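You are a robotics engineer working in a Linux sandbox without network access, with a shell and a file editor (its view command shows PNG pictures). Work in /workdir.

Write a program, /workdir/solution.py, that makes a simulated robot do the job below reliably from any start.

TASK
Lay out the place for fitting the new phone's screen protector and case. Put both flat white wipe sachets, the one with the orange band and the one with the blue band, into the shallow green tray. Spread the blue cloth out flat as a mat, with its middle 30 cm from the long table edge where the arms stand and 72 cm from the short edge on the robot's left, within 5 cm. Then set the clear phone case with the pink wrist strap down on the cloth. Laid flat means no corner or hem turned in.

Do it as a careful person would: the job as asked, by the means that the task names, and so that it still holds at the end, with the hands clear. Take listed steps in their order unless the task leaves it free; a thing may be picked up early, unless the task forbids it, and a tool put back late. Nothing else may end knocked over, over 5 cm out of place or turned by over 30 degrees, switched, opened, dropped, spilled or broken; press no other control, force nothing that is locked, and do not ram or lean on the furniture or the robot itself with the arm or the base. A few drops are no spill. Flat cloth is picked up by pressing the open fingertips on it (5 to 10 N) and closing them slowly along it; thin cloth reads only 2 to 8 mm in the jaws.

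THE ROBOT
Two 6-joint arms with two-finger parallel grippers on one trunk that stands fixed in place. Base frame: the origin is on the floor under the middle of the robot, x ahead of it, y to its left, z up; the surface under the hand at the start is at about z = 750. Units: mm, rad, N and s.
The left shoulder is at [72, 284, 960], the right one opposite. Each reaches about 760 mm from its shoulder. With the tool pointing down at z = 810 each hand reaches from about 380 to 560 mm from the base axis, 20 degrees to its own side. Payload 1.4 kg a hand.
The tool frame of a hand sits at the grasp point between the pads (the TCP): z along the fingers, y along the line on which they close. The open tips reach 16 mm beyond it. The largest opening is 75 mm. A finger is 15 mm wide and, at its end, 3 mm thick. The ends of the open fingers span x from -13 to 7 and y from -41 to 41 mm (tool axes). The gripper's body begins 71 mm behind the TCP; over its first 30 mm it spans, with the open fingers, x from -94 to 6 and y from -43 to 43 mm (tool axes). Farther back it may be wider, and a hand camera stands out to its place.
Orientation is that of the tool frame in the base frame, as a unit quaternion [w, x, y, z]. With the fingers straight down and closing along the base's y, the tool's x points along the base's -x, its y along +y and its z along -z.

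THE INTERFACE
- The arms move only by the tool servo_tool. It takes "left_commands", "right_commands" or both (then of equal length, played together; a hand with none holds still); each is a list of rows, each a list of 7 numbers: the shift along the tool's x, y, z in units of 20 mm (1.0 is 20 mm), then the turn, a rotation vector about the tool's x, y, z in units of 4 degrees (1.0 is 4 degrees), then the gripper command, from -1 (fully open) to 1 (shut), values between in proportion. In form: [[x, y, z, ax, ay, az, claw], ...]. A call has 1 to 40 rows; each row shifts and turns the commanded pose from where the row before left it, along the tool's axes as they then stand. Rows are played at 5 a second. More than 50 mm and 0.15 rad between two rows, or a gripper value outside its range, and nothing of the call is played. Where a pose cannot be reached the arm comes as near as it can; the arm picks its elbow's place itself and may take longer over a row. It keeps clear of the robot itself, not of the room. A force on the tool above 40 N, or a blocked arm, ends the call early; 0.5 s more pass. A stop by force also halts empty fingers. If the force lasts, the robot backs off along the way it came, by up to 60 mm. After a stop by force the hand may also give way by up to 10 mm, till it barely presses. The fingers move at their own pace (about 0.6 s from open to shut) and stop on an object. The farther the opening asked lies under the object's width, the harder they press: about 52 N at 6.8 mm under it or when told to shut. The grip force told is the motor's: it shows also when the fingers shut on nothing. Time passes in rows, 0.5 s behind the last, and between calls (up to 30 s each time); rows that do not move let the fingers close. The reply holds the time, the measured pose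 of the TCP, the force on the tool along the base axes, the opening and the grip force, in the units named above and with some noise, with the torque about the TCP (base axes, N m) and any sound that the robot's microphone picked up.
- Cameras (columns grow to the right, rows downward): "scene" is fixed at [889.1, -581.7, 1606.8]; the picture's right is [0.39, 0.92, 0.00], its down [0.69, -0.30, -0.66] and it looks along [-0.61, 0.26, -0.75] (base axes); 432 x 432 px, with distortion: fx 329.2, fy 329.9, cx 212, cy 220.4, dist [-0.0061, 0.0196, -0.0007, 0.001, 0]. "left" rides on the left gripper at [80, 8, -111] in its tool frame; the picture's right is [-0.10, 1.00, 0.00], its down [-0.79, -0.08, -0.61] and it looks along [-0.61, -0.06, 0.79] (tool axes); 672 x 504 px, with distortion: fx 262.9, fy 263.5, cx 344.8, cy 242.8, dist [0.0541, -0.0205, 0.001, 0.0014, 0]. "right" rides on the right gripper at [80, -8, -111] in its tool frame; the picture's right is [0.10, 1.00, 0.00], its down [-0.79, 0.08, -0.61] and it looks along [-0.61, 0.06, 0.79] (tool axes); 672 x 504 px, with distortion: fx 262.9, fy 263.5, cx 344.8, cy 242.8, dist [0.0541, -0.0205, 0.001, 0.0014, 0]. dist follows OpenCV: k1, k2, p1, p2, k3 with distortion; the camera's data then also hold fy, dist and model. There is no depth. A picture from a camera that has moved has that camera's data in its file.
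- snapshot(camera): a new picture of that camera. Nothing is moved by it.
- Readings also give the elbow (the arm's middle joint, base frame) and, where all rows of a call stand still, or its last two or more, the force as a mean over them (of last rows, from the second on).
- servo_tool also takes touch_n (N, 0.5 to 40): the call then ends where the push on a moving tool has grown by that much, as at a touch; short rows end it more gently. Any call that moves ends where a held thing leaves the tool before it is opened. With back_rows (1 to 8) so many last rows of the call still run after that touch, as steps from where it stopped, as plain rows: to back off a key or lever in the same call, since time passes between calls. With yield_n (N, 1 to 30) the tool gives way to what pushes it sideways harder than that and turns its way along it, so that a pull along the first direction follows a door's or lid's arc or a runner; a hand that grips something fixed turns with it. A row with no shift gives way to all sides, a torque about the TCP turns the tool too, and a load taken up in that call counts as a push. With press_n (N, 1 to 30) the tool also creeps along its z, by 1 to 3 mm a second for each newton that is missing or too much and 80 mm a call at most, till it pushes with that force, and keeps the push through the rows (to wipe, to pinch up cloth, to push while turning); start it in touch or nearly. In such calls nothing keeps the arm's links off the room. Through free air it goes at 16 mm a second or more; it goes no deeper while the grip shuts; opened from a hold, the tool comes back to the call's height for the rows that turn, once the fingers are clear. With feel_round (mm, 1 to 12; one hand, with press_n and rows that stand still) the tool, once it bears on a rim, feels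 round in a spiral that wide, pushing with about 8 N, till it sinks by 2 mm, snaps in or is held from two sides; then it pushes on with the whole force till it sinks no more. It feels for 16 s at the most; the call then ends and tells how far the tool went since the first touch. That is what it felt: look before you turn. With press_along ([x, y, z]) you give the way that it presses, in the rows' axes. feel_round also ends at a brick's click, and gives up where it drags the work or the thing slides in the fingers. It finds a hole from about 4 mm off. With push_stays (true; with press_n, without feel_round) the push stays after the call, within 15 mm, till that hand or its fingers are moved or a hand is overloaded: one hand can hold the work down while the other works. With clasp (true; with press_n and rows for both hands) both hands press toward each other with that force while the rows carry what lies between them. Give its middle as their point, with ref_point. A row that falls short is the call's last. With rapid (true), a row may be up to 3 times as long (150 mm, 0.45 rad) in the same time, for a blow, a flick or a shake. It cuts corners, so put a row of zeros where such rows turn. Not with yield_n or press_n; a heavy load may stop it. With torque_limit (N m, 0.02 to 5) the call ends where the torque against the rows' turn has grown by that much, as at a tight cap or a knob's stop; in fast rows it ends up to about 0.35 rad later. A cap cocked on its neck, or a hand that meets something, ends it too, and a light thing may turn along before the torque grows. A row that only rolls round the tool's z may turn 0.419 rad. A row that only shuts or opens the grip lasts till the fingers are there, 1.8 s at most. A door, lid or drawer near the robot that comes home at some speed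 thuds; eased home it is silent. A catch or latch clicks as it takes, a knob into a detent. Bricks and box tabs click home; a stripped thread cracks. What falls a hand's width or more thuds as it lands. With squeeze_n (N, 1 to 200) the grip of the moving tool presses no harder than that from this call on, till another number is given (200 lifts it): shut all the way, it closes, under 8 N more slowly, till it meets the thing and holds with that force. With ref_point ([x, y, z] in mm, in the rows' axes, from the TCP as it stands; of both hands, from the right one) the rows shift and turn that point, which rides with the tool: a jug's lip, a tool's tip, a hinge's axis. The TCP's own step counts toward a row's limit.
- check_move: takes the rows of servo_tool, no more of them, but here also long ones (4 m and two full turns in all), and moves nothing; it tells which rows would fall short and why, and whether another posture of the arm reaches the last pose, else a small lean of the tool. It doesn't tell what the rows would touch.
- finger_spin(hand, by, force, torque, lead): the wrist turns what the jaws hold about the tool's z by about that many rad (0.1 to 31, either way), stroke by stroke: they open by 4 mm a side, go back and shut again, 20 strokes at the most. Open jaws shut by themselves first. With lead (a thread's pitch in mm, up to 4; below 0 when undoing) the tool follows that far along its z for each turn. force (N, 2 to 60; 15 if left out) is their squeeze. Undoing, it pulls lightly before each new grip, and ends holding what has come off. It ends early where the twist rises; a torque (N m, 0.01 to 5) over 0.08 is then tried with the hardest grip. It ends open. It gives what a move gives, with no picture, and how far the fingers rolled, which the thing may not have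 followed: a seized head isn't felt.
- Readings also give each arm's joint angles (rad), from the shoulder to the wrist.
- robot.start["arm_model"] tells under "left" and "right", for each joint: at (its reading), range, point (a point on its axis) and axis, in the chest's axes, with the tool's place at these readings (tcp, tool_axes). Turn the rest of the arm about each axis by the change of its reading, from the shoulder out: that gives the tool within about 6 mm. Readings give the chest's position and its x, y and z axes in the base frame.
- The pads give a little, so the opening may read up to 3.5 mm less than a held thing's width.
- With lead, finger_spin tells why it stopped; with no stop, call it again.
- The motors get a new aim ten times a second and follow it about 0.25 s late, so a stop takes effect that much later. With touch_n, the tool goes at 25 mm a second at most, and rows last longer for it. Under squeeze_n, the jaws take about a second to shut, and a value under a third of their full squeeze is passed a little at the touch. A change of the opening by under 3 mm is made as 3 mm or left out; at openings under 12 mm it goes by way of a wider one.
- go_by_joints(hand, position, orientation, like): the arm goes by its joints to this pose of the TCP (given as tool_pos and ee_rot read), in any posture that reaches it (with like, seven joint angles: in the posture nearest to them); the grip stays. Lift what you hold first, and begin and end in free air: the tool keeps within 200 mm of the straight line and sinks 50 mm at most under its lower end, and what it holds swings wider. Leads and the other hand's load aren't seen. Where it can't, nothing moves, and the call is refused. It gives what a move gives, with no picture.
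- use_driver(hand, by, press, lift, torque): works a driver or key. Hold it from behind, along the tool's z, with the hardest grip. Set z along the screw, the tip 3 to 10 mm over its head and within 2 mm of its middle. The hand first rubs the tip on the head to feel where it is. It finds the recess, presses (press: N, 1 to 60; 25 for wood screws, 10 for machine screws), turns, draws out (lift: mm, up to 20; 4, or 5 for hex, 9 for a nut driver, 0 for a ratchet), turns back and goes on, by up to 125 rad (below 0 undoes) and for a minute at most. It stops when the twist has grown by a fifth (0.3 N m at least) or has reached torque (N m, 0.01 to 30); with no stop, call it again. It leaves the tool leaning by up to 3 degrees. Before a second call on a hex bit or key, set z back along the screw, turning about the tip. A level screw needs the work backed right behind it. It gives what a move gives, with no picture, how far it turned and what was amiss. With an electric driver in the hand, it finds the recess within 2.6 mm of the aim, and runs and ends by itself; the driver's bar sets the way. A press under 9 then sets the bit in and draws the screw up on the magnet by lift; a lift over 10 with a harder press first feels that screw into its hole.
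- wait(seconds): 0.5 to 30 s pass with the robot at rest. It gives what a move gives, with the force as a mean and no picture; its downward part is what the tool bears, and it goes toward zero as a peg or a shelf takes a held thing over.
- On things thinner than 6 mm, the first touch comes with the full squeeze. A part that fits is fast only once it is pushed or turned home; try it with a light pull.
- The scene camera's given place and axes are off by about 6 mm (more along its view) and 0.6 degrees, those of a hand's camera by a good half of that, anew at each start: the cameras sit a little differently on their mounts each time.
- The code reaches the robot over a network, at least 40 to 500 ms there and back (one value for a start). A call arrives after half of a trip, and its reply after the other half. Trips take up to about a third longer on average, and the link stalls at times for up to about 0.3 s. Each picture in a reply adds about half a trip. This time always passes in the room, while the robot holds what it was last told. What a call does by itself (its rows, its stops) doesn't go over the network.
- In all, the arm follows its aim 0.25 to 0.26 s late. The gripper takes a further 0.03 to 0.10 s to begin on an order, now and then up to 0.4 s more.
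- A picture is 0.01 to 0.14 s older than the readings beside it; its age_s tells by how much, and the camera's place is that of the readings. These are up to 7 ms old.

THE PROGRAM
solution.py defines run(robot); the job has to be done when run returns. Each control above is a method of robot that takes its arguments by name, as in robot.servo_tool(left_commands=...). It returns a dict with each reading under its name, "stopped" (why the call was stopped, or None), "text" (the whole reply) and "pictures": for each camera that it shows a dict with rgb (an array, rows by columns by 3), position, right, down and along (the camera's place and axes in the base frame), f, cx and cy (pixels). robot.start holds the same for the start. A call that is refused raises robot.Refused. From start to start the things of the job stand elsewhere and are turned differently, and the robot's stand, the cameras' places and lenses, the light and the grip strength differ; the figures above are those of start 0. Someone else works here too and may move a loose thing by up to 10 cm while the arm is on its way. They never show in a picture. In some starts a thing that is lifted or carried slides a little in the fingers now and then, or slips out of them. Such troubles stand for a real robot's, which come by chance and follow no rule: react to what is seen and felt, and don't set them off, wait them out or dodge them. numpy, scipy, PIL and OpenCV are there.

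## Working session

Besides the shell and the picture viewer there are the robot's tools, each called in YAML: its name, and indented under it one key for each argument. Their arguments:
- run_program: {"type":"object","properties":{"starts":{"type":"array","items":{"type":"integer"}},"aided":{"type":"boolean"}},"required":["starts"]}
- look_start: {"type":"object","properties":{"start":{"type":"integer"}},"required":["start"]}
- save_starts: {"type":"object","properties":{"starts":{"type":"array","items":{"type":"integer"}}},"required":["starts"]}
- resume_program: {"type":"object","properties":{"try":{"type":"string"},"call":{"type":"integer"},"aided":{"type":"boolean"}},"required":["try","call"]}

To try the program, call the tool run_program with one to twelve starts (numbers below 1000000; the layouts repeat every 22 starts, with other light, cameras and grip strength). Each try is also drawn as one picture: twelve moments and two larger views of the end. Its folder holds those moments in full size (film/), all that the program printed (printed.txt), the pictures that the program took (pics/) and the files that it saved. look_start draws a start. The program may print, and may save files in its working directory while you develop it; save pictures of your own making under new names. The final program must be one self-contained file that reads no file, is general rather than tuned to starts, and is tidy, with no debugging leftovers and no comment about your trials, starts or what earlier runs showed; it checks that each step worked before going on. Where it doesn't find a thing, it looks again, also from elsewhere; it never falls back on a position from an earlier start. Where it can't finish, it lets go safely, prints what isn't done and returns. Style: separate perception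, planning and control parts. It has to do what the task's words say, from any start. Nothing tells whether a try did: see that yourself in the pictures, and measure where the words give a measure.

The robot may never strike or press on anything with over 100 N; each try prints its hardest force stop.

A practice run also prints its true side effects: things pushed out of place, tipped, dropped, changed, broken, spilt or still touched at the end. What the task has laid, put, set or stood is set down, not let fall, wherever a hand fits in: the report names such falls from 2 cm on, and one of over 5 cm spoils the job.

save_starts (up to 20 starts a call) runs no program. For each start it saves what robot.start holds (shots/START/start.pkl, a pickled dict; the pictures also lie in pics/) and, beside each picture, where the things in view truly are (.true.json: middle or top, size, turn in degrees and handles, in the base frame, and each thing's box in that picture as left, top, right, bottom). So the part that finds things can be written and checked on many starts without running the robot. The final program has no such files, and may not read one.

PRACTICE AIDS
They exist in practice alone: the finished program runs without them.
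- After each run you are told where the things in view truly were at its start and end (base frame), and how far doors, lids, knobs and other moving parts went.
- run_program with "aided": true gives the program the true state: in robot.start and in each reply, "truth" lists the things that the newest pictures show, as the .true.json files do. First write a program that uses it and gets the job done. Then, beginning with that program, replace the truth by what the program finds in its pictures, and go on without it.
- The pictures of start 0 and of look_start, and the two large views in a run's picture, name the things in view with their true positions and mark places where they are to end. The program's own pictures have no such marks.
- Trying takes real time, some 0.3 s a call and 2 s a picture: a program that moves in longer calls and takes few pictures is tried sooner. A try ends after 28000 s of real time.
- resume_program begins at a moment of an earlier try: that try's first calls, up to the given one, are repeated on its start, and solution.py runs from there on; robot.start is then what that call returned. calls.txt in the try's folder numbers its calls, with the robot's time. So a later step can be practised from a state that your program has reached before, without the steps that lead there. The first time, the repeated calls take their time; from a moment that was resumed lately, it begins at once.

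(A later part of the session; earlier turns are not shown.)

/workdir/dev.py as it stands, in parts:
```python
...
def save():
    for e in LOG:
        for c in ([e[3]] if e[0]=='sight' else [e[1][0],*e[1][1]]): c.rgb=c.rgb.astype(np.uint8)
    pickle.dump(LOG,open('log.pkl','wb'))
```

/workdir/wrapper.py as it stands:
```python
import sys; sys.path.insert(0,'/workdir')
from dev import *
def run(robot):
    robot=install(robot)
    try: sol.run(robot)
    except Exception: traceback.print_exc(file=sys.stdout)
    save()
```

run_program:
  starts: [1111,1112,1113,1114,1115,1116,1117,1118,1119,1120,1121]

```text
start 1111: the program ran to its end; ended at 274 s after 179 calls; force stops 0; side effects: none; picture: runs/032_start1111/film.png
truly, at the start (base frame, mm): dry wipe sachet middle [247.0, 445.0, 751.0], turned 93.0 degrees; fitting tray middle [354.0, 357.0, 756.0], turned -170.0 degrees; wet wipe sachet middle [256.0, 112.0, 751.0], turned 79.0 degrees; microfibre cloth middle [304.0, -2.0, 751.0], its own corners [[222.0, 69.0, 751.0], [234.0, -79.0, 751.0], [381.0, -71.0, 751.0], [369.0, 76.0, 751.0]], 100% lying open; clear middle patch top [450.0, -170.0, 750.0], turned -90.0 degrees; clear phone case middle [522.0, 434.0, 758.0], turned -133.0 degrees; screen protector middle [486.0, 454.0, 751.0], turned -170.0 degrees; backing film middle [490.0, 455.0, 751.0], turned -170.0 degrees; paper sleeve middle [484.0, 469.0, 752.0]; wrist strap middle [593.0, 303.0, 754.0]; strap collar middle [597.0, 358.0, 756.0], turned to -0.8 degrees (shut -95.0, open 95.0); trapezium card middle [286.0, -391.0, 750.0], turned -85.0 degrees; card holder middle [412.0, -357.0, 752.0], turned -92.0 degrees; new phone middle [632.0, 126.0, 755.0], turned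 -90.0 degrees; triangle card middle [370.0, -381.0, 751.0], turned -54.0 degrees; circle card middle [350.0, -403.0, 750.0], turned -90.0 degrees
truly, at the end (base frame, mm): dry wipe sachet middle [364.0, 318.0, 755.0], turned 101.0 degrees; fitting tray middle [354.0, 358.0, 756.0], turned -170.0 degrees; wet wipe sachet middle [353.0, 395.0, 755.0], turned -170.0 degrees; microfibre cloth middle [453.0, -164.0, 751.0], its own corners [[367.0, -101.0, 751.0], [392.0, -247.0, 751.0], [537.0, -224.0, 751.0], [505.0, -80.0, 751.0]], 100% lying open; clear middle patch top [450.0, -170.0, 750.0], turned -90.0 degrees; clear phone case middle [462.0, -165.0, 756.0], turned 30.0 degrees; trapezium card middle [286.0, -391.0, 750.0], turned -85.0 degrees; star card middle [310.0, -413.0, 751.0], turned -90.0 degrees; circle card middle [350.0, -403.0, 750.0], turned -90.0 degrees; triangle card middle [370.0, -381.0, 751.0], turned -54.0 degrees; card holder middle [412.0, -357.0, 752.0], turned -92.0 degrees; square card middle [250.0, -508.0, 750.0], turned -80.0 degrees; clear wrapper middle [383.0, -483.0, 752.0]; screen protector middle [486.0, 454.0, 752.0], turned -171.0 degrees; backing film middle [489.0, 454.0, 752.0], turned -171.0 degrees; paper sleeve middle [483.0, 468.0, 753.0]
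truly, parts that move: strap collar turns from -95 (shut) to 95 (open) degrees: -0.8 at the start, -3 to 89 on the way, 0.9 at the end; strap ring turns from -55 (shut) to 105 (open) degrees: 0.1 at the start, 0.1 to 61.4 on the way, 48.2 at the end; new phone power key slides from 0 (shut) to 1 (open) mm: -0 at the start, -0 to -0 on the way, -0 at the end; new phone volume down key slides from 0 (shut) to 1 (open) mm: -0 at the start, -0 to -0 on the way, -0 at the end
The job is done.

start 1112: the program ran to its end; ended at 320 s after 190 calls; force stops 0; side effects: none; picture: runs/032_start1112/film.png
truly, at the start (base frame, mm): dry wipe sachet middle [343.0, 353.0, 751.0], turned 87.0 degrees; fitting tray middle [449.0, 176.0, 756.0], turned 101.0 degrees; wet wipe sachet middle [239.0, 182.0, 751.0], turned -85.0 degrees; microfibre cloth middle [354.0, -52.0, 751.0], its own corners [[272.0, 19.0, 751.0], [284.0, -129.0, 751.0], [431.0, -121.0, 751.0], [419.0, 26.0, 751.0]], 100% lying open; clear middle patch top [500.0, -220.0, 750.0], turned -90.0 degrees; clear phone case middle [572.0, 384.0, 758.0], turned -133.0 degrees; trapezium card middle [336.0, -441.0, 750.0], turned -85.0 degrees; screen protector middle [536.0, 404.0, 751.0], turned -170.0 degrees; card holder middle [462.0, -407.0, 752.0], turned -92.0 degrees; backing film middle [540.0, 405.0, 751.0], turned -170.0 degrees; triangle card middle [420.0, -431.0, 751.0], turned -54.0 degrees; wrist strap middle [643.0, 253.0, 754.0]
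truly, at the end (base frame, mm): dry wipe sachet middle [413.0, 168.0, 755.0], turned -79.0 degrees; fitting tray middle [452.0, 177.0, 756.0], turned 101.0 degrees; wet wipe sachet middle [495.0, 185.0, 755.0], turned -169.0 degrees; microfibre cloth middle [502.0, -224.0, 750.0], its own corners [[423.0, -151.0, 751.0], [431.0, -298.0, 751.0], [578.0, -294.0, 751.0], [570.0, -147.0, 751.0]], 100% lying open; clear middle patch top [500.0, -220.0, 750.0], turned -90.0 degrees; clear phone case middle [496.0, -218.0, 756.0], turned 70.0 degrees; trapezium card middle [336.0, -441.0, 750.0], turned -85.0 degrees; star card middle [360.0, -463.0, 751.0], turned -90.0 degrees; wrist strap middle [344.0, -176.0, 754.0]; strap collar middle [391.0, -196.0, 756.0], turned to 0.9 degrees (shut -95.0, open 95.0); circle card middle [400.0, -453.0, 750.0], turned -90.0 degrees; triangle card middle [420.0, -431.0, 751.0], turned -54.0 degrees; strap ring middle [410.0, -193.0, 756.0], turned to 54.5 degrees (shut -55.0, open 105.0); card holder middle [462.0, -407.0, 752.0], turned -92.0 degrees; square card middle [300.0, -558.0, 750.0], turned -80.0 degrees; clear wrapper middle [433.0, -533.0, 752.0]
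truly, parts that move: strap collar turns from -95 (shut) to 95 (open) degrees: -0.8 at the start, -12.2 to 92.7 on the way, 0.9 at the end; strap ring turns from -55 (shut) to 105 (open) degrees: 0.1 at the start, -6.2 to 58.1 on the way, 54.5 at the end; new phone power key slides from 0 (shut) to 1 (open) mm: -0 at the start, -0 to -0 on the way, -0 at the end; new phone volume down key slides from 0 (shut) to 1 (open) mm: -0 at the start, -0 to -0 on the way, -0 at the end; new phone volume up key slides from 0 (shut) to 1 (open) mm: -0 at the start, -0 to -0 on the way, -0 at the end
The job is done.

start 1113: the program ran to its end; ended at 306 s after 169 calls; force stops 0; side effects: none; picture: runs/032_start1113/film.png
truly, at the start (base frame, mm): dry wipe sachet middle [346.0, -37.0, 751.0], turned 132.0 degrees; fitting tray middle [525.0, -95.0, 756.0], turned 116.0 degrees; wet wipe sachet middle [334.0, -145.0, 751.0], turned -18.0 degrees; microfibre cloth middle [249.0, -322.0, 751.0], its own corners [[241.0, -215.0, 751.0], [145.0, -327.0, 751.0], [254.0, -425.0, 751.0], [350.0, -313.0, 751.0]], 100% lying open; clear middle patch top [233.0, -544.0, 750.0], turned -135.0 degrees; clear phone case middle [711.0, -169.0, 758.0], turned -178.0 degrees; new phone middle [571.0, -464.0, 755.0], turned -135.0 degrees; felt squeegee middle [477.0, -668.0, 753.0], turned -123.0 degrees; card holder middle [74.0, -649.0, 752.0], turned -137.0 degrees; triangle card middle [27.0, -637.0, 751.0], turned -99.0 degrees
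truly, at the end (base frame, mm): dry wipe sachet middle [499.0, -112.0, 755.0], turned 116.0 degrees; fitting tray middle [523.0, -97.0, 756.0], turned 116.0 degrees; wet wipe sachet middle [557.0, -79.0, 755.0], turned 26.0 degrees; microfibre cloth middle [246.0, -550.0, 750.0], its own corners [[235.0, -443.0, 751.0], [142.0, -557.0, 751.0], [254.0, -653.0, 751.0], [347.0, -539.0, 751.0]], 100% lying open; clear middle patch top [233.0, -544.0, 750.0], turned -135.0 degrees; clear phone case middle [254.0, -553.0, 756.0], turned -2.0 degrees; wrist strap middle [266.0, -395.0, 754.0]; strap collar middle [249.0, -445.0, 756.0], turned to 1.1 degrees (shut -95.0, open 95.0)
truly, parts that move: strap collar turns from -95 (shut) to 95 (open) degrees: -0.8 at the start, -1.3 to 87.9 on the way, 1.1 at the end; strap ring turns from -55 (shut) to 105 (open) degrees: 0.1 at the start, -32.7 to 42.5 on the way, 37.4 at the end; new phone power key slides from 0 (shut) to 1 (open) mm: -0 at the start, -0 to -0 on the way, -0 at the end; new phone volume down key slides from 0 (shut) to 1 (open) mm: -0 at the start, -0 to -0 on the way, -0 at the end; new phone volume up key slides from 0 (shut) to 1 (open) mm: -0 at the start, -0 to -0 on the way, -0 at the end
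Setback: the right hand was stopped: stopped in row 8 (right hand): the held thing left the tool; the commanded pose is now the measured one
The job is done.

start 1114: the program ran to its end; ended at 292 s after 178 calls; force stops 0; side effects: none; picture: runs/032_start1114/film.png
truly, at the start (base frame, mm): dry wipe sachet middle [253.0, 444.0, 751.0], turned 80.0 degrees; fitting tray middle [373.0, 348.0, 756.0], turned 24.0 degrees; wet wipe sachet middle [281.0, 160.0, 751.0], turned -137.0 degrees; microfibre cloth middle [354.0, -2.0, 751.0], its own corners [[272.0, 69.0, 751.0], [284.0, -79.0, 751.0], [431.0, -71.0, 751.0], [419.0, 76.0, 751.0]], 100% lying open; clear middle patch top [500.0, -170.0, 750.0], turned -90.0 degrees; clear phone case middle [572.0, 434.0, 758.0], turned -133.0 degrees; screen protector middle [536.0, 454.0, 751.0], turned -170.0 degrees; backing film middle [540.0, 455.0, 751.0], turned -170.0 degrees; wrist strap middle [643.0, 303.0, 754.0]; paper sleeve middle [534.0, 469.0, 752.0]; trapezium card middle [336.0, -391.0, 750.0], turned -85.0 degrees; strap collar middle [647.0, 358.0, 756.0], turned to -0.8 degrees (shut -95.0, open 95.0); triangle card middle [420.0, -381.0, 751.0], turned -54.0 degrees; card holder middle [462.0, -357.0, 752.0], turned -92.0 degrees; star card middle [360.0, -413.0, 751.0], turned -90.0 degrees; new phone middle [682.0, 126.0, 755.0], turned -90.0 degrees
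truly, at the end (base frame, mm): dry wipe sachet middle [351.0, 384.0, 755.0], turned 115.0 degrees; fitting tray middle [369.0, 354.0, 756.0], turned 24.0 degrees; wet wipe sachet middle [389.0, 324.0, 755.0], turned -155.0 degrees; microfibre cloth middle [499.0, -165.0, 750.0], its own corners [[423.0, -88.0, 751.0], [423.0, -235.0, 751.0], [570.0, -240.0, 751.0], [571.0, -92.0, 751.0]], 100% lying open; clear middle patch top [500.0, -170.0, 750.0], turned -90.0 degrees; clear phone case middle [496.0, -160.0, 756.0], turned 78.0 degrees; trapezium card middle [336.0, -391.0, 750.0], turned -85.0 degrees; star card middle [360.0, -413.0, 751.0], turned -90.0 degrees; circle card middle [400.0, -403.0, 750.0], turned -90.0 degrees; triangle card middle [420.0, -381.0, 751.0], turned -54.0 degrees; square card middle [300.0, -508.0, 750.0], turned -80.0 degrees; card holder middle [462.0, -357.0, 752.0], turned -92.0 degrees; strap collar middle [389.0, -146.0, 756.0], turned to 1.0 degrees (shut -95.0, open 95.0); wrist strap middle [344.0, -121.0, 754.0]; clear wrapper middle [433.0, -483.0, 752.0]; screen protector middle [537.0, 455.0, 752.0], turned -170.0 degrees
truly, parts that move: strap collar turns from -95 (shut) to 95 (open) degrees: -0.8 at the start, -12.2 to 90 on the way, 1 at the end; new phone power key slides from 0 (shut) to 1 (open) mm: -0 at the start, -0 to -0 on the way, -0 at the end; new phone volume down key slides from 0 (shut) to 1 (open) mm: -0 at the start, -0 to -0 on the way, -0 at the end; new phone volume up key slides from 0 (shut) to 1 (open) mm: -0 at the start, -0 to -0 on the way, -0 at the end; strap ring turns from -55 (shut) to 105 (open) degrees: 0.1 at the start, -8.9 to 48.2 on the way, 40.1 at the end
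The job is done.

start 1115: the program ran to its end; ended at 320 s after 202 calls; force stops 0; side effects: none; picture: runs/032_start1115/film.png
truly, at the start (base frame, mm): dry wipe sachet middle [294.0, 303.0, 751.0], turned 13.0 degrees; fitting tray middle [349.0, 418.0, 756.0], turned 86.0 degrees; wet wipe sachet middle [233.0, 28.0, 751.0], turned -60.0 degrees; microfibre cloth middle [354.0, -52.0, 751.0], its own corners [[272.0, 18.0, 751.0], [284.0, -129.0, 751.0], [431.0, -121.0, 751.0], [419.0, 26.0, 751.0]], 100% lying open; clear middle patch top [500.0, -220.0, 750.0], turned -90.0 degrees; clear phone case middle [572.0, 384.0, 758.0], turned -133.0 degrees; screen protector middle [536.0, 404.0, 751.0], turned -170.0 degrees; backing film middle [540.0, 405.0, 751.0], turned -170.0 degrees; paper sleeve middle [534.0, 419.0, 752.0]; wrist strap middle [643.0, 253.0, 754.0]
truly, at the end (base frame, mm): dry wipe sachet middle [318.0, 416.0, 755.0], turned 87.0 degrees; fitting tray middle [354.0, 417.0, 756.0], turned 86.0 degrees; wet wipe sachet middle [396.0, 413.0, 755.0], turned -3.0 degrees; microfibre cloth middle [494.0, -213.0, 750.0], its own corners [[410.0, -145.0, 751.0], [427.0, -292.0, 751.0], [574.0, -278.0, 751.0], [556.0, -132.0, 751.0]], 100% lying open; clear middle patch top [500.0, -220.0, 750.0], turned -90.0 degrees; clear phone case middle [488.0, -211.0, 756.0], turned 75.0 degrees; trapezium card middle [336.0, -441.0, 750.0], turned -86.0 degrees; star card middle [359.0, -463.0, 751.0], turned -90.0 degrees; strap collar middle [382.0, -193.0, 756.0], turned to 1.0 degrees (shut -95.0, open 95.0); wrist strap middle [336.0, -167.0, 754.0]; circle card middle [400.0, -453.0, 750.0], turned -90.0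 degrees; triangle card middle [419.0, -431.0, 751.0], turned -54.0 degrees; card holder middle [461.0, -407.0, 752.0], turned -92.0 degrees; square card middle [300.0, -558.0, 750.0], turned -80.0 degrees; clear wrapper middle [433.0, -533.0, 752.0]; screen protector middle [538.0, 406.0, 752.0], turned -171.0 degrees
truly, parts that move: strap collar turns from -95 (shut) to 95 (open) degrees: -0.8 at the start, -12.3 to 92 on the way, 1 at the end; strap ring turns from -55 (shut) to 105 (open) degrees: 0.1 at the start, -3.5 to 46.6 on the way, 40 at the end; new phone power key slides from 0 (shut) to 1 (open) mm: -0 at the start, -0 to -0 on the way, -0 at the end; new phone volume down key slides from 0 (shut) to 1 (open) mm: -0 at the start, -0 to -0 on the way, -0 at the end; new phone volume up key slides from 0 (shut) to 1 (open) mm: -0 at the start, -0 to -0 on the way, -0 at the end
Setback: the case was not gripped
The job is done.

start 1116: the program ran to its end; ended at 260 s after 162 calls; force stops 0; side effects: none; picture: runs/032_start1116/film.png
truly, at the start (base frame, mm): dry wipe sachet middle [385.0, 121.0, 751.0], turned 155.0 degrees; fitting tray middle [416.0, -44.0, 756.0], turned 136.0 degrees; wet wipe sachet middle [314.0, -187.0, 751.0], turned -39.0 degrees; microfibre cloth middle [178.0, -252.0, 751.0], its own corners [[170.0, -144.0, 751.0], [74.0, -256.0, 751.0], [184.0, -355.0, 751.0], [280.0, -243.0, 751.0]], 100% lying open; clear middle patch top [163.0, -474.0, 750.0], turned -135.0 degrees; clear phone case middle [641.0, -98.0, 758.0], turned -178.0 degrees; new phone middle [501.0, -393.0, 755.0], turned -135.0 degrees; felt squeegee middle [406.0, -597.0, 753.0], turned -123.0 degrees; wrist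 strap middle [598.0, -240.0, 754.0]; screen protector middle [630.0, -58.0, 751.0], turned 145.0 degrees; backing film middle [632.0, -60.0, 751.0], turned 145.0 degrees; card holder middle [3.0, -579.0, 752.0], turned -137.0 degrees; paper sleeve middle [638.0, -46.0, 752.0]; triangle card middle [-43.0, -566.0, 751.0], turned -99.0 degrees
truly, at the end (base frame, mm): dry wipe sachet middle [440.0, -10.0, 755.0], turned 135.0 degrees; fitting tray middle [416.0, -42.0, 756.0], turned 136.0 degrees; wet wipe sachet middle [390.0, -65.0, 755.0], turned -135.0 degrees; microfibre cloth middle [159.0, -481.0, 750.0], its own corners [[191.0, -379.0, 751.0], [61.0, -448.0, 751.0], [128.0, -579.0, 751.0], [257.0, -509.0, 751.0]], 100% lying open; clear middle patch top [163.0, -474.0, 750.0], turned -135.0 degrees; clear phone case middle [163.0, -489.0, 756.0], turned -76.0 degrees; strap collar middle [264.0, -452.0, 756.0], turned to 1.0 degrees (shut -95.0, open 95.0); strap ring middle [248.0, -462.0, 756.0], turned to 44.8 degrees (shut -55.0, open 105.0); wrist strap middle [316.0, -450.0, 754.0]; new phone middle [501.0, -393.0, 755.0], turned -135.0 degrees; felt squeegee middle [406.0, -597.0, 753.0], turned -123.0 degrees
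truly, parts that move: strap collar turns from -95 (shut) to 95 (open) degrees: -0.8 at the start, -0.9 to 89.3 on the way, 1 at the end; strap ring turns from -55 (shut) to 105 (open) degrees: 0.1 at the start, -30.4 to 47.8 on the way, 44.8 at the end; new phone power key slides from 0 (shut) to 1 (open) mm: -0 at the start, -0 to -0 on the way, -0 at the end; new phone volume down key slides from 0 (shut) to 1 (open) mm: -0 at the start, -0 to -0 on the way, -0 at the end; new phone volume up key slides from 0 (shut) to 1 (open) mm: -0 at the start, -0 to -0 on the way, -0 at the end
The job is done.

start 1117: the program ran to its end; ended at 285 s after 173 calls; force stops 0; side effects: none; picture: runs/032_start1117/film.png
truly, at the start (base frame, mm): dry wipe sachet middle [210.0, 384.0, 751.0], turned 25.0 degrees; fitting tray middle [336.0, 263.0, 756.0], turned -92.0 degrees; wet wipe sachet middle [344.0, 144.0, 751.0], turned 132.0 degrees; microfibre cloth middle [304.0, -2.0, 751.0], its own corners [[222.0, 69.0, 751.0], [234.0, -79.0, 751.0], [381.0, -71.0, 751.0], [369.0, 76.0, 751.0]], 100% lying open; clear middle patch top [450.0, -170.0, 750.0], turned -90.0 degrees; clear phone case middle [522.0, 434.0, 758.0], turned -133.0 degrees; wrist strap middle [593.0, 303.0, 754.0]; screen protector middle [486.0, 454.0, 751.0], turned -170.0 degrees; backing film middle [490.0, 455.0, 751.0], turned -170.0 degrees; strap collar middle [597.0, 358.0, 756.0], turned to -0.8 degrees (shut -95.0, open 95.0); paper sleeve middle [484.0, 469.0, 752.0]; new phone middle [632.0, 126.0, 755.0], turned -90.0 degrees; trapezium card middle [286.0, -391.0, 750.0], turned -85.0 degrees; card holder middle [412.0, -357.0, 752.0], turned -92.0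 degrees; triangle card middle [370.0, -381.0, 751.0], turned -54.0 degrees; circle card middle [350.0, -403.0, 750.0], turned -90.0 degrees
truly, at the end (base frame, mm): dry wipe sachet middle [305.0, 266.0, 755.0], turned -92.0 degrees; fitting tray middle [339.0, 264.0, 756.0], turned -92.0 degrees; wet wipe sachet middle [383.0, 270.0, 755.0], turned 88.0 degrees; microfibre cloth middle [461.0, -169.0, 751.0], its own corners [[380.0, -100.0, 751.0], [393.0, -247.0, 751.0], [540.0, -236.0, 751.0], [524.0, -89.0, 751.0]], 100% lying open; clear middle patch top [450.0, -170.0, 750.0], turned -90.0 degrees; clear phone case middle [465.0, -172.0, 756.0], turned 19.0 degrees; trapezium card middle [286.0, -391.0, 750.0], turned -85.0 degrees; star card middle [310.0, -413.0, 751.0], turned -90.0 degrees; circle card middle [350.0, -403.0, 750.0], turned -90.0 degrees; triangle card middle [370.0, -381.0, 751.0], turned -54.0 degrees; card holder middle [412.0, -357.0, 752.0], turned -92.0 degrees; square card middle [250.0, -508.0, 750.0], turned -80.0 degrees; clear wrapper middle [383.0, -483.0, 752.0]; screen protector middle [486.0, 454.0, 752.0], turned -170.0 degrees; backing film middle [490.0, 455.0, 752.0], turned -170.0 degrees; paper sleeve middle [484.0, 469.0, 753.0]
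truly, parts that move: strap collar turns from -95 (shut) to 95 (open) degrees: -0.8 at the start, -11.8 to 89.6 on the way, 1 at the end; strap ring turns from -55 (shut) to 105 (open) degrees: 0.1 at the start, -2.7 to 48.6 on the way, 34.5 at the end; new phone power key slides from 0 (shut) to 1 (open) mm: -0 at the start, -0 to -0 on the way, -0 at the end
The job is done.

start 1118: the program ran to its end; ended at 261 s after 180 calls; force stops 0; side effects: none; picture: runs/032_start1118/film.png
truly, at the start (base frame, mm): dry wipe sachet middle [272.0, 274.0, 751.0], turned 67.0 degrees; fitting tray middle [407.0, 162.0, 756.0], turned -173.0 degrees; wet wipe sachet middle [298.0, 102.0, 751.0], turned 64.0 degrees; microfibre cloth middle [354.0, -102.0, 751.0], its own corners [[272.0, -32.0, 751.0], [284.0, -179.0, 751.0], [431.0, -171.0, 751.0], [419.0, -24.0, 751.0]], 100% lying open; clear middle patch top [500.0, -270.0, 750.0], turned -90.0 degrees; clear phone case middle [572.0, 334.0, 758.0], turned -133.0 degrees; screen protector middle [536.0, 354.0, 751.0], turned -170.0 degrees; backing film middle [540.0, 355.0, 751.0], turned -170.0 degrees; paper sleeve middle [534.0, 369.0, 752.0]; wrist strap middle [643.0, 203.0, 754.0]; card holder middle [461.0, -457.0, 752.0], turned -92.0 degrees; strap collar middle [647.0, 258.0, 756.0], turned to -0.8 degrees (shut -95.0, open 95.0); triangle card middle [419.0, -481.0, 751.0], turned -54.0 degrees; trapezium card middle [336.0, -491.0, 750.0], turned -86.0 degrees; circle card middle [400.0, -503.0, 750.0], turned -90.0 degrees; star card middle [359.0, -513.0, 751.0], turned -90.0 degrees
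truly, at the end (base frame, mm): dry wipe sachet middle [403.0, 199.0, 755.0], turned 5.0 degrees; fitting tray middle [407.0, 162.0, 756.0], turned -173.0 degrees; wet wipe sachet middle [412.0, 124.0, 755.0], turned 97.0 degrees; microfibre cloth middle [497.0, -265.0, 750.0], its own corners [[416.0, -195.0, 751.0], [428.0, -341.0, 751.0], [575.0, -334.0, 751.0], [563.0, -188.0, 751.0]], 100% lying open; clear middle patch top [500.0, -270.0, 750.0], turned -90.0 degrees; clear phone case middle [497.0, -268.0, 756.0], turned 56.0 degrees; strap collar middle [401.0, -218.0, 756.0], turned to 1.4 degrees (shut -95.0, open 95.0); wrist strap middle [364.0, -183.0, 754.0]; trapezium card middle [336.0, -491.0, 750.0], turned -86.0 degrees; star card middle [359.0, -513.0, 751.0], turned -90.0 degrees; triangle card middle [419.0, -481.0, 751.0], turned -54.0 degrees; circle card middle [400.0, -503.0, 750.0], turned -90.0 degrees; card holder middle [461.0, -457.0, 752.0], turned -92.0 degrees; paper sleeve middle [536.0, 370.0, 753.0]; screen protector middle [537.0, 354.0, 752.0], turned -171.0 degrees; backing film middle [540.0, 355.0, 752.0], turned -171.0 degrees
truly, parts that move: strap collar turns from -95 (shut) to 95 (open) degrees: -0.8 at the start, -6.5 to 92.4 on the way, 1.4 at the end; strap ring turns from -55 (shut) to 105 (open) degrees: 0.1 at the start, -18.8 to 53.3 on the way, 46.1 at the end
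The job is done.

start 1119: the program ran to its end; ended at 280 s after 174 calls; force stops 0; side effects: none; picture: runs/032_start1119/film.png
truly, at the start (base frame, mm): dry wipe sachet middle [301.0, 313.0, 751.0], turned -95.0 degrees; fitting tray middle [412.0, 348.0, 756.0], turned 176.0 degrees; wet wipe sachet middle [378.0, 65.0, 751.0], turned -166.0 degrees; microfibre cloth middle [354.0, -52.0, 751.0], its own corners [[272.0, 19.0, 751.0], [284.0, -129.0, 751.0], [431.0, -121.0, 751.0], [419.0, 26.0, 751.0]], 100% lying open; clear middle patch top [500.0, -220.0, 750.0], turned -90.0 degrees; clear phone case middle [572.0, 384.0, 758.0], turned -133.0 degrees; screen protector middle [536.0, 404.0, 751.0], turned -170.0 degrees; backing film middle [540.0, 405.0, 751.0], turned -170.0 degrees; paper sleeve middle [534.0, 419.0, 752.0]; wrist strap middle [643.0, 253.0, 754.0]; strap collar middle [647.0, 308.0, 756.0], turned to -0.8 degrees (shut -95.0, open 95.0); new phone middle [682.0, 76.0, 755.0], turned -90.0 degrees; trapezium card middle [336.0, -441.0, 750.0], turned -85.0 degrees
truly, at the end (base frame, mm): dry wipe sachet middle [415.0, 327.0, 755.0], turned -94.0 degrees; fitting tray middle [412.0, 356.0, 756.0], turned 176.0 degrees; wet wipe sachet middle [416.0, 400.0, 755.0], turned -94.0 degrees; microfibre cloth middle [494.0, -212.0, 750.0], its own corners [[414.0, -140.0, 751.0], [423.0, -287.0, 751.0], [570.0, -282.0, 751.0], [560.0, -135.0, 751.0]], 100% lying open; clear middle patch top [500.0, -220.0, 750.0], turned -90.0 degrees; clear phone case middle [500.0, -217.0, 756.0], turned 81.0 degrees; trapezium card middle [336.0, -441.0, 750.0], turned -85.0 degrees; wrist strap middle [345.0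, -184.0, 754.0]; star card middle [360.0, -463.0, 751.0], turned -90.0 degrees; strap collar middle [392.0, -208.0, 756.0], turned to 1.0 degrees (shut -95.0, open 95.0); circle card middle [400.0, -453.0, 750.0], turned -90.0 degrees; triangle card middle [420.0, -431.0, 751.0], turned -54.0 degrees; card holder middle [462.0, -407.0, 752.0], turned -92.0 degrees; square card middle [300.0, -558.0, 750.0], turned -80.0 degrees; clear wrapper middle [433.0, -533.0, 752.0]; screen protector middle [538.0, 406.0, 752.0], turned -169.0 degrees
truly, parts that move: strap collar turns from -95 (shut) to 95 (open) degrees: -0.8 at the start, -1.5 to 91.3 on the way, 1 at the end; strap ring turns from -55 (shut) to 105 (open) degrees: 0.1 at the start, -5.6 to 73.2 on the way, 37.9 at the end
The job is done.

start 1120: the program ran to its end; ended at 317 s after 187 calls; force stops 0; side effects: none; picture: runs/032_start1120/film.png
truly, at the start (base frame, mm): dry wipe sachet middle [256.0, 281.0, 751.0], turned -103.0 degrees; fitting tray middle [366.0, 315.0, 756.0], turned -12.0 degrees; wet wipe sachet middle [242.0, 124.0, 751.0], turned -93.0 degrees; microfibre cloth middle [354.0, -52.0, 751.0], its own corners [[272.0, 18.0, 751.0], [284.0, -129.0, 751.0], [431.0, -121.0, 751.0], [419.0, 26.0, 751.0]], 100% lying open; clear middle patch top [500.0, -220.0, 750.0], turned -90.0 degrees; clear phone case middle [572.0, 384.0, 758.0], turned -133.0 degrees; screen protector middle [536.0, 404.0, 751.0], turned -170.0 degrees; backing film middle [540.0, 405.0, 751.0], turned -170.0 degrees; paper sleeve middle [534.0, 419.0, 752.0]; card holder middle [461.0, -407.0, 752.0], turned -92.0 degrees; trapezium card middle [336.0, -441.0, 750.0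], turned -86.0 degrees; triangle card middle [419.0, -431.0, 751.0], turned -54.0 degrees; wrist strap middle [643.0, 253.0, 754.0]; strap collar middle [647.0, 308.0, 756.0], turned to -0.8 degrees (shut -95.0, open 95.0); circle card middle [400.0, -453.0, 750.0], turned -90.0 degrees; star card middle [359.0, -463.0, 751.0], turned -90.0 degrees
truly, at the end (base frame, mm): dry wipe sachet middle [362.0, 277.0, 755.0], turned -102.0 degrees; fitting tray middle [366.0, 316.0, 756.0], turned -12.0 degrees; wet wipe sachet middle [374.0, 357.0, 755.0], turned -102.0 degrees; microfibre cloth middle [499.0, -217.0, 750.0], its own corners [[420.0, -144.0, 751.0], [427.0, -291.0, 751.0], [574.0, -288.0, 751.0], [567.0, -140.0, 751.0]], 100% lying open; clear middle patch top [500.0, -220.0, 750.0], turned -90.0 degrees; clear phone case middle [499.0, -217.0, 756.0], turned 75.0 degrees; trapezium card middle [336.0, -441.0, 750.0], turned -86.0 degrees; star card middle [359.0, -463.0, 751.0], turned -90.0 degrees; wrist strap middle [347.0, -169.0, 754.0]; strap collar middle [392.0, -197.0, 756.0], turned to 1.0 degrees (shut -95.0, open 95.0); circle card middle [400.0, -453.0, 750.0], turned -90.0 degrees; triangle card middle [419.0, -431.0, 751.0], turned -54.0 degrees; card holder middle [461.0, -407.0, 752.0], turned -92.0 degrees; square card middle [300.0, -558.0, 750.0], turned -80.0 degrees; clear wrapper middle [433.0, -533.0, 752.0]; screen protector middle [536.0, 404.0, 752.0], turned -170.0 degrees
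truly, parts that move: strap collar turns from -95 (shut) to 95 (open) degrees: -0.8 at the start, -11.4 to 91.2 on the way, 1 at the end; strap ring turns from -55 (shut) to 105 (open) degrees: 0.1 at the start, -15.8 to 42.1 on the way, 36.6 at the end
Setback: the sachet with the orange band is not where it was expected
The job is done.

start 1121: the program ran to its end; ended at 232 s after 141 calls; force stops 0; side effects: none; picture: runs/032_start1121/film.png
truly, at the start (base frame, mm): dry wipe sachet middle [299.0, -23.0, 751.0], turned 128.0 degrees; fitting tray middle [448.0, -112.0, 756.0], turned 148.0 degrees; wet wipe sachet middle [240.0, -160.0, 751.0], turned -102.0 degrees; microfibre cloth middle [178.0, -322.0, 751.0], its own corners [[170.0, -215.0, 751.0], [74.0, -327.0, 751.0], [184.0, -425.0, 751.0], [280.0, -313.0, 751.0]], 100% lying open; clear middle patch top [163.0, -544.0, 750.0], turned -135.0 degrees; clear phone case middle [641.0, -169.0, 758.0], turned -178.0 degrees; new phone middle [501.0, -464.0, 755.0], turned -135.0 degrees; felt squeegee middle [406.0, -668.0, 753.0], turned -123.0 degrees; wrist strap middle [598.0, -311.0, 754.0]; card holder middle [3.0, -649.0, 752.0], turned -137.0 degrees; screen protector middle [629.0, -129.0, 751.0], turned 145.0 degrees; backing film middle [632.0, -131.0, 751.0], turned 145.0 degrees; paper sleeve middle [638.0, -116.0, 752.0]; triangle card middle [-43.0, -637.0, 751.0], turned -99.0 degrees; strap collar middle [640.0, -275.0, 756.0], turned to -0.8 degrees (shut -95.0, open 95.0)
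truly, at the end (base frame, mm): dry wipe sachet middle [431.0, -141.0, 755.0], turned -32.0 degrees; fitting tray middle [454.0, -104.0, 756.0], turned 148.0 degrees; wet wipe sachet middle [474.0, -72.0, 755.0], turned 147.0 degrees; microfibre cloth middle [169.0, -562.0, 751.0], its own corners [[166.0, -455.0, 751.0], [66.0, -562.0, 751.0], [171.0, -665.0, 751.0], [271.0, -556.0, 751.0]], 100% lying open; clear middle patch top [163.0, -544.0, 750.0], turned -135.0 degrees; clear phone case middle [168.0, -562.0, 756.0], turned -31.0 degrees; wrist strap middle [264.0, -439.0, 754.0]; strap collar middle [220.0, -467.0, 756.0], turned to 1.0 degrees (shut -95.0, open 95.0); strap ring middle [211.0, -484.0, 756.0], turned to 29.3 degrees (shut -55.0, open 105.0); new phone middle [501.0, -464.0, 755.0], turned -135.0 degrees
truly, parts that move: strap collar turns from -95 (shut) to 95 (open) degrees: -0.8 at the start, -0.8 to 86.8 on the way, 1 at the end; strap ring turns from -55 (shut) to 105 (open) degrees: 0.1 at the start, -30.3 to 33.7 on the way, 29.3 at the end; new phone power key slides from 0 (shut) to 1 (open) mm: -0 at the start, -0 to -0 on the way, -0 at the end; new phone volume down key slides from 0 (shut) to 1 (open) mm: -0 at the start, -0 to -0 on the way, -0 at the end; new phone volume up key slides from 0 (shut) to 1 (open) mm: -0 at the start, -0 to -0 on the way, -0 at the end
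The job is done.
```

```bash
cd /workdir && ls runs/032_start1115/pics | grep png | tr '\n' ' '; sed -n 100,165p runs/032_start1115/calls.txt | tr '\n' ';'
```

```text
000_left.png 000_right.png 000_scene.png 004_scene.png 008_left.png 011_left.png 015_left.png 017_scene.png 022_left.png 027_left.png 039_left.png 052_left.png 057_left.png 061_left.png 067_left.png 079_left.png 092_left.png 095_scene.png 100_right.png 104_right.png 116_scene.png 121_right.png 125_right.png 131_scene.png 132_scene.png 133_scene.png 138_left.png 144_left.png 163_scene.png 164_scene.png 165_scene.png 169_left.png 173_left.png 194_scene.png 198_right.png 202_right.png 217_right.png 227_right.png 231_left.png 235_right.png 100 165.8 s wait;101 166.0 s snapshot;102 166.4 s check_move;103 167.7 s servo_tool;104 168.6 s servo_tool;105 171.9 s servo_tool;106 172.1 s snapshot;107 172.7 s snapshot;108 174.7 s snapshot;109 175.4 s check_move;110 178.7 s servo_tool;111 179.6 s servo_tool;112 180.7 s wait;113 180.9 s snapshot;114 181.2 s check_move;115 182.2 s servo_tool;116 183.1 s servo_tool;117 184.3 s wait;118 184.4 s snapshot;119 184.8 s check_move;120 186.4 s servo_tool;121 187.9 s servo_tool;122 190.1 s servo_tool;123 191.6 s servo_tool;124 193.7 s servo_tool;125 196.3 s servo_tool;126 198.0 s servo_tool;127 198.8 s servo_tool;128 200.6 s servo_tool;129 202.0 s servo_tool;130 203.5 s servo_tool;131 205.2 s servo_tool;132 206.9 s servo_tool;133 208.1 s servo_tool;134 211.6 s servo_tool;135 211.8 s snapshot;136 213.8 s snapshot;137 214.6 s snapshot;138 215.0 s check_move;139 218.3 s servo_tool;140 219.4 s wait;141 219.6 s snapshot;142 219.9 s check_move;143 221.0 s servo_tool;144 222.2 s wait;145 222.4 s snapshot;146 222.7 s check_move;147 224.3 s servo_tool;148 225.8 s servo_tool;149 227.3 s servo_tool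;150 228.7 s servo_tool;151 230.8 s servo_tool;152 232.7 s servo_tool;153 234.3 s servo_tool;154 236.4 s servo_tool;155 242.9 s servo_tool;156 245.9 s servo_tool;157 247.8 s servo_tool;158 249.2 s servo_tool;159 251.1 s servo_tool;160 252.8 s servo_tool;161 254.1 s servo_tool;162 259.0 s servo_tool;163 259.2 s snapshot;164 260.9 s check_move;165 265.0 s servo_tool;
```

View /workdir/runs/032_start1115/film.png

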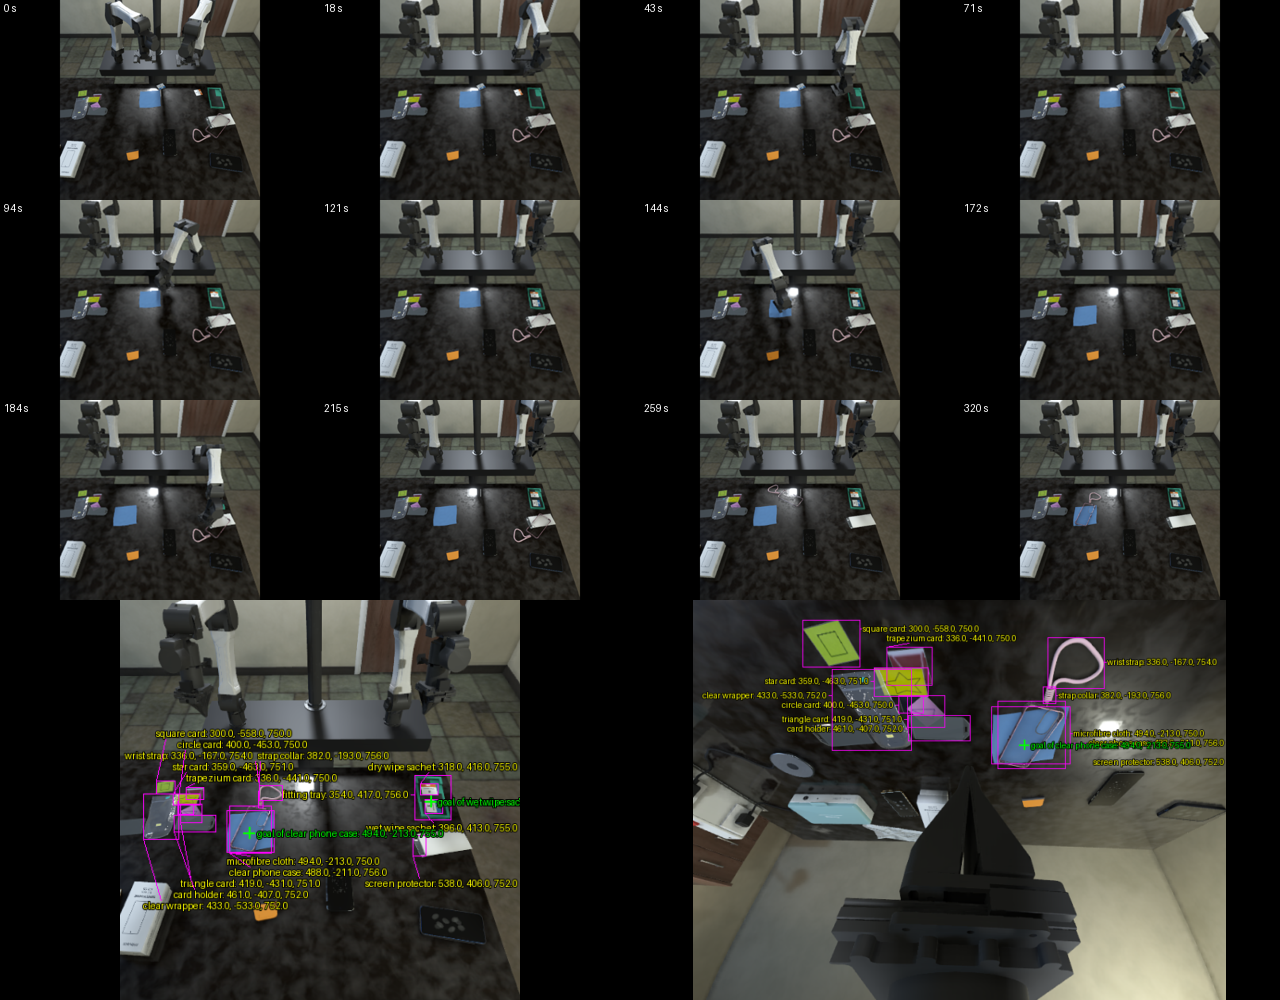

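```bash
cd /workdir && cp wrapper.py solution.py
```

```text
(no output)
```

run_program:
  starts: [1115]

```text
start 1115: the program ran to its end; ended at 286 s after 175 calls; force stops 0; side effects: none; picture: runs/033_start1115/film.png
truly, at the start (base frame, mm): dry wipe sachet middle [294.0, 303.0, 751.0], turned 13.0 degrees; fitting tray middle [349.0, 418.0, 756.0], turned 86.0 degrees; wet wipe sachet middle [233.0, 28.0, 751.0], turned -60.0 degrees; microfibre cloth middle [354.0, -52.0, 751.0], its own corners [[272.0, 18.0, 751.0], [284.0, -129.0, 751.0], [431.0, -121.0, 751.0], [419.0, 26.0, 751.0]], 100% lying open; clear middle patch top [500.0, -220.0, 750.0], turned -90.0 degrees; clear phone case middle [572.0, 384.0, 758.0], turned -133.0 degrees; screen protector middle [536.0, 404.0, 751.0], turned -170.0 degrees; backing film middle [540.0, 405.0, 751.0], turned -170.0 degrees; paper sleeve middle [534.0, 419.0, 752.0]; wrist strap middle [643.0, 253.0, 754.0]
truly, at the end (base frame, mm): dry wipe sachet middle [319.0, 417.0, 755.0], turned 87.0 degrees; fitting tray middle [355.0, 417.0, 756.0], turned 86.0 degrees; wet wipe sachet middle [401.0, 415.0, 755.0], turned -3.0 degrees; microfibre cloth middle [500.0, -218.0, 750.0], its own corners [[417.0, -149.0, 751.0], [431.0, -296.0, 751.0], [578.0, -285.0, 751.0], [564.0, -138.0, 751.0]], 100% lying open; clear middle patch top [500.0, -220.0, 750.0], turned -90.0 degrees; clear phone case middle [495.0, -219.0, 756.0], turned 75.0 degrees; trapezium card middle [336.0, -441.0, 750.0], turned -86.0 degrees; star card middle [359.0, -463.0, 751.0], turned -90.0 degrees; wrist strap middle [342.0, -178.0, 754.0]; strap collar middle [389.0, -201.0, 756.0], turned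 to 1.0 degrees (shut -95.0, open 95.0); circle card middle [400.0, -453.0, 750.0], turned -90.0 degrees; triangle card middle [419.0, -431.0, 751.0], turned -54.0 degrees; card holder middle [461.0, -407.0, 752.0], turned -92.0 degrees; square card middle [300.0, -558.0, 750.0], turned -80.0 degrees; clear wrapper middle [433.0, -533.0, 752.0]; screen protector middle [536.0, 404.0, 752.0], turned -170.0 degrees
truly, parts that move: strap collar turns from -95 (shut) to 95 (open) degrees: -0.8 at the start, -12.3 to 89.6 on the way, 1 at the end; strap ring turns from -55 (shut) to 105 (open) degrees: 0.1 at the start, -14.6 to 56.2 on the way, 43.1 at the end; new phone power key slides from 0 (shut) to 1 (open) mm: -0 at the start, -0 to -0 on the way, -0 at the end; new phone volume down key slides from 0 (shut) to 1 (open) mm: -0 at the start, -0 to -0 on the way, -0 at the end; new phone volume up key slides from 0 (shut) to 1 (open) mm: -0 at the start, -0 to -0 on the way, -0 at the end
```

```bash
cd /workdir && cp sol.py solution.py; grep -n -A36 "no hand can reach" runs/033_start1115/out.txt | cut -c1-190 | head -75
```

```text
90:!!! SETBACK 107 no hand can reach it
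91-    chose left (590 311 h2 y-40 p15.0 s10.0) (539 310 h120 y-40 p15.0 s10.0) (241 -155 h120 y-120 p15.0 s0.0) (283 -81 h0 y-120 p15.0 s0.0)
92-110 l 13r (566 311 h85 y-40 p15.7 s10.6) w26.0 F[5 1 0]  
93-112  see case (571 385 -134) e[ 1.3 -1.5 -0.6] 0.61/0.61 guess (571 379 -130)
94-114 l  3r (584 313 h31 y-45 p14.6 s9.6) w26.0 F[-8  0 -1]  
95-116  see case (569 388 -133) e[ 1.2 -1.2  1.5] 0.53/0.53 guess (571 385 -134)
96-118 l  5r (589 319 h6 y-44 p15.3 s10.8) w26.0 F[-4 -2  3]  
97-119 l  4r (589 319 h4 y-44 p15.3 s10.8) w26.0 F[-2 -1  4] press_n=2.5 
98-120 l  3r (590 318 h4 y-44 p15.8 s10.8) w13.0 F[-1  0  2]  
99-121 l  4r (590 318 h3 y-43 p15.9 s10.8) w13.0 F[-2 -1  5] press_n=2.5 
100-122 l  5r (589 316 h2 y-44 p15.9 s10.2) w1.8 F[-6 -1  4] squeeze_n=25.0 
101-123 l  7r (581 316 h12 y-44 p14.3 s8.8) w1.8 F[ 0  0 -3]  
102-124 l  5r (580 316 h40 y-44 p14.3 s8.8) w1.8 F[-1  0 -3]  
103-125 l  6r (544 314 h126 y-40 p15.7 s10.7) w1.8 F[11  1  0]  
104-126 l 28r (243 -155 h123 y-119 p14.5 s0.3) w1.8 F[-6 13 -3]  
105-127 l 11r (280 -81 h30 y-120 p14.1 s-1.1) w1.8 F[ 1 -4  0]  
106-128 l  1r (284 -81 h41 y-120 p15.1 s0.1) w1.8 F[ 0 -1 -1]  
107-129 l  6r (286 -86 h15 y-120 p15.8 s1.3) w1.8 F[0 0 2]  
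108-130 l  4r (286 -87 h8 y-120 p15.8 s1.5) w1.8 F[-3  4  4] press_n=2.5 
109-131 l  4r (286 -86 h5 y-120 p15.6 s1.4) w1.8 F[-2  2  5] press_n=2.5 
110-132 l  4r (289 -88 h6 y-120 p15.7 s2.2) w14.8 F[0 0 1]  
111-133 l  5r (285 -81 h34 y-120 p14.7 s0.2) w14.8 F[ 0 -1 -2]  
112-134 l  3r (285 -80 h55 y-120 p14.8 s0.1) w14.8 F[ 0  0 -3]  
113-135 l 21r (269 330 h287 y8 p17.0 s-1.3) w14.8 F[-3  0 -6]  
114-    chose right (341 19 h0 y60 p15.0 s-0.0) (312 -12 h120 y60 p15.0 s-0.0) (479 -171 h120 y-15 p15.0 s-0.0) (561 -193 h0 y-15 p15.0 s-0.0)
115-138 r 17r (326 2 h83 y60 p15.2 s-0.3) w26.0 F[-4 -5 -1]  
116-140  see case (346 -55 148) e[ 0.1 -0.5  1.2] 0.51/0.64 guess (346 -51 150)
117-142 r  2r (342 17 h31 y59 p14.9 s-0.2) w26.0 F[0 1 0]  
118-144  see case (348 -56 148) e[ 0.1 -0.8  0.4] 0.49/0.57 guess (346 -55 148)
119-146 r  5r (349 18 h6 y58 p15.9 s-0.2) w26.0 F[-1  0  3]  
120-147 r  4r (350 18 h5 y58 p16.1 s-0.3) w26.0 F[-2 -1  5] press_n=2.5 
121-148 r  3r (352 18 h5 y57 p16.4 s-0.7) w14.3 F[0 0 6]  
122-149 r  4r (351 19 h5 y57 p16.4 s-0.7) w14.3 F[0 0 5] press_n=2.5 
123-150 r  5r (352 21 h7 y58 p16.7 s-0.4) w1.3 F[-1 -1  7] squeeze_n=25.0 
124-151 r  6r (344 11 h16 y57 p13.9 s0.1) w1.3 F[ 0  0 -3]  
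125-152 r  4r (344 11 h39 y58 p14.0 s0.2) w1.3 F[ 0 -1 -2]  
126-153 r  7r (317 -9 h125 y59 p15.7 s-0.1) w1.3 F[ 5  4 -1]  
```

```bash
cd /workdir && python - <<'E'
from PIL import Image
d='runs/032_start1115/pics/'
ims=[Image.open(d+n) for n in ('138_left.png','144_left.png','169_left.png','173_left.png')]
m=Image.new('RGB',(1344,680))
for i,im in enumerate(ims): m.paste(im.crop((0,0,672,340)),(672*(i%2),340*(i//2)))
m.save('m.png')
E
for n in 138 144 169 173; do cut -c1-170 runs/032_start1115/pics/${n}_left.json; echo; done
```

```text
{"position": [476.9, 374.0, 935.9], "right": [0.7088, 0.6783, 0.1936], "down": [0.3313, -0.5624, 0.7577], "along": [0.6227, -0.4729, -0.6233], "f": 262.9, "cx": 344.8, "c

{"position": [501.4, 389.2, 886.6], "right": [0.7495, 0.6349, 0.1876], "down": [0.288, -0.5679, 0.771], "along": [0.596, -0.5238, -0.6085], "f": 262.9, "cx": 344.8, "cy":

{"position": [472.5, 408.1, 907.1], "right": [0.6941, 0.7186, 0.0425], "down": [0.268, -0.3127, 0.9113], "along": [0.6681, -0.6212, -0.4096], "f": 262.9, "cx": 344.8, "cy

{"position": [498.3, 415.0, 852.4], "right": [0.7512, 0.6599, 0.013], "down": [0.2718, -0.3273, 0.905], "along": [0.6015, -0.6764, -0.4252], "f": 262.9, "cx": 344.8, "cy"
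```

View /workdir/m.png

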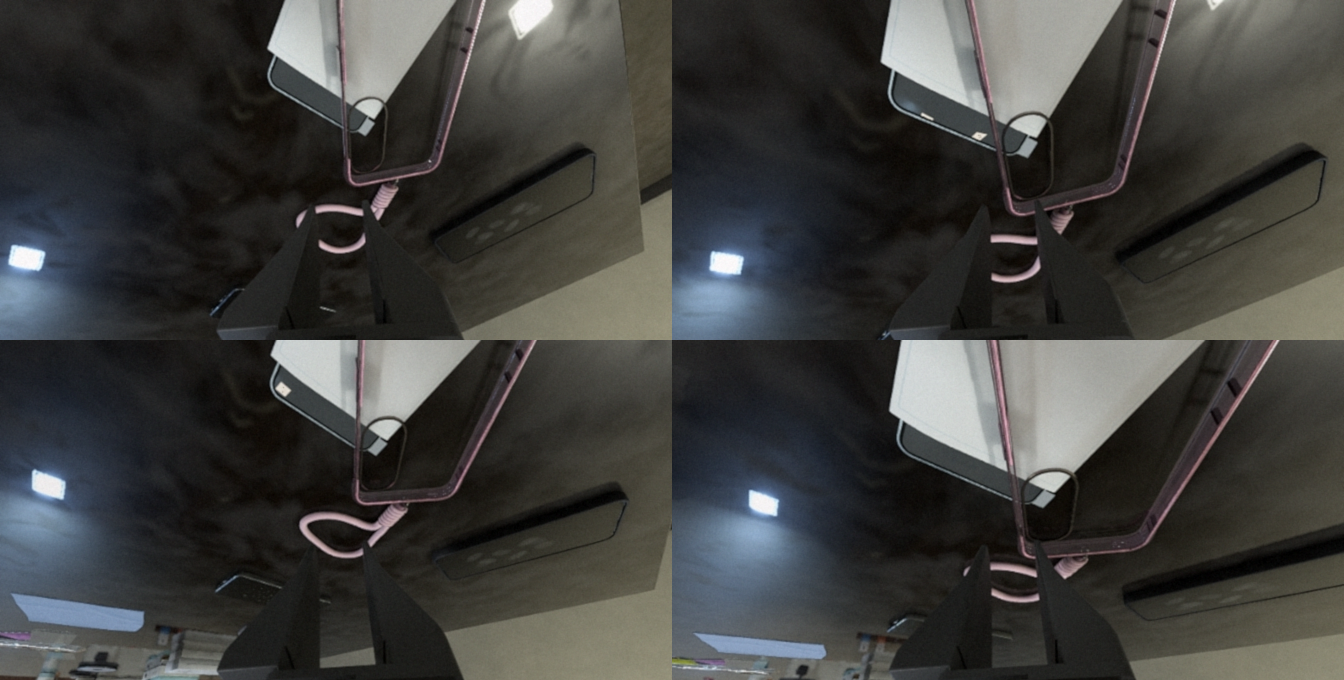

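```bash
cd /workdir && cat > solution.py <<'E'
def run(robot):
    s=robot.start
    print({k:s[k] for k in s if k.startswith('left_') and 'joint' not in k}, s.get('stopped'))
    robot.snapshot(camera='left')
E
```

```text
(no output)
```

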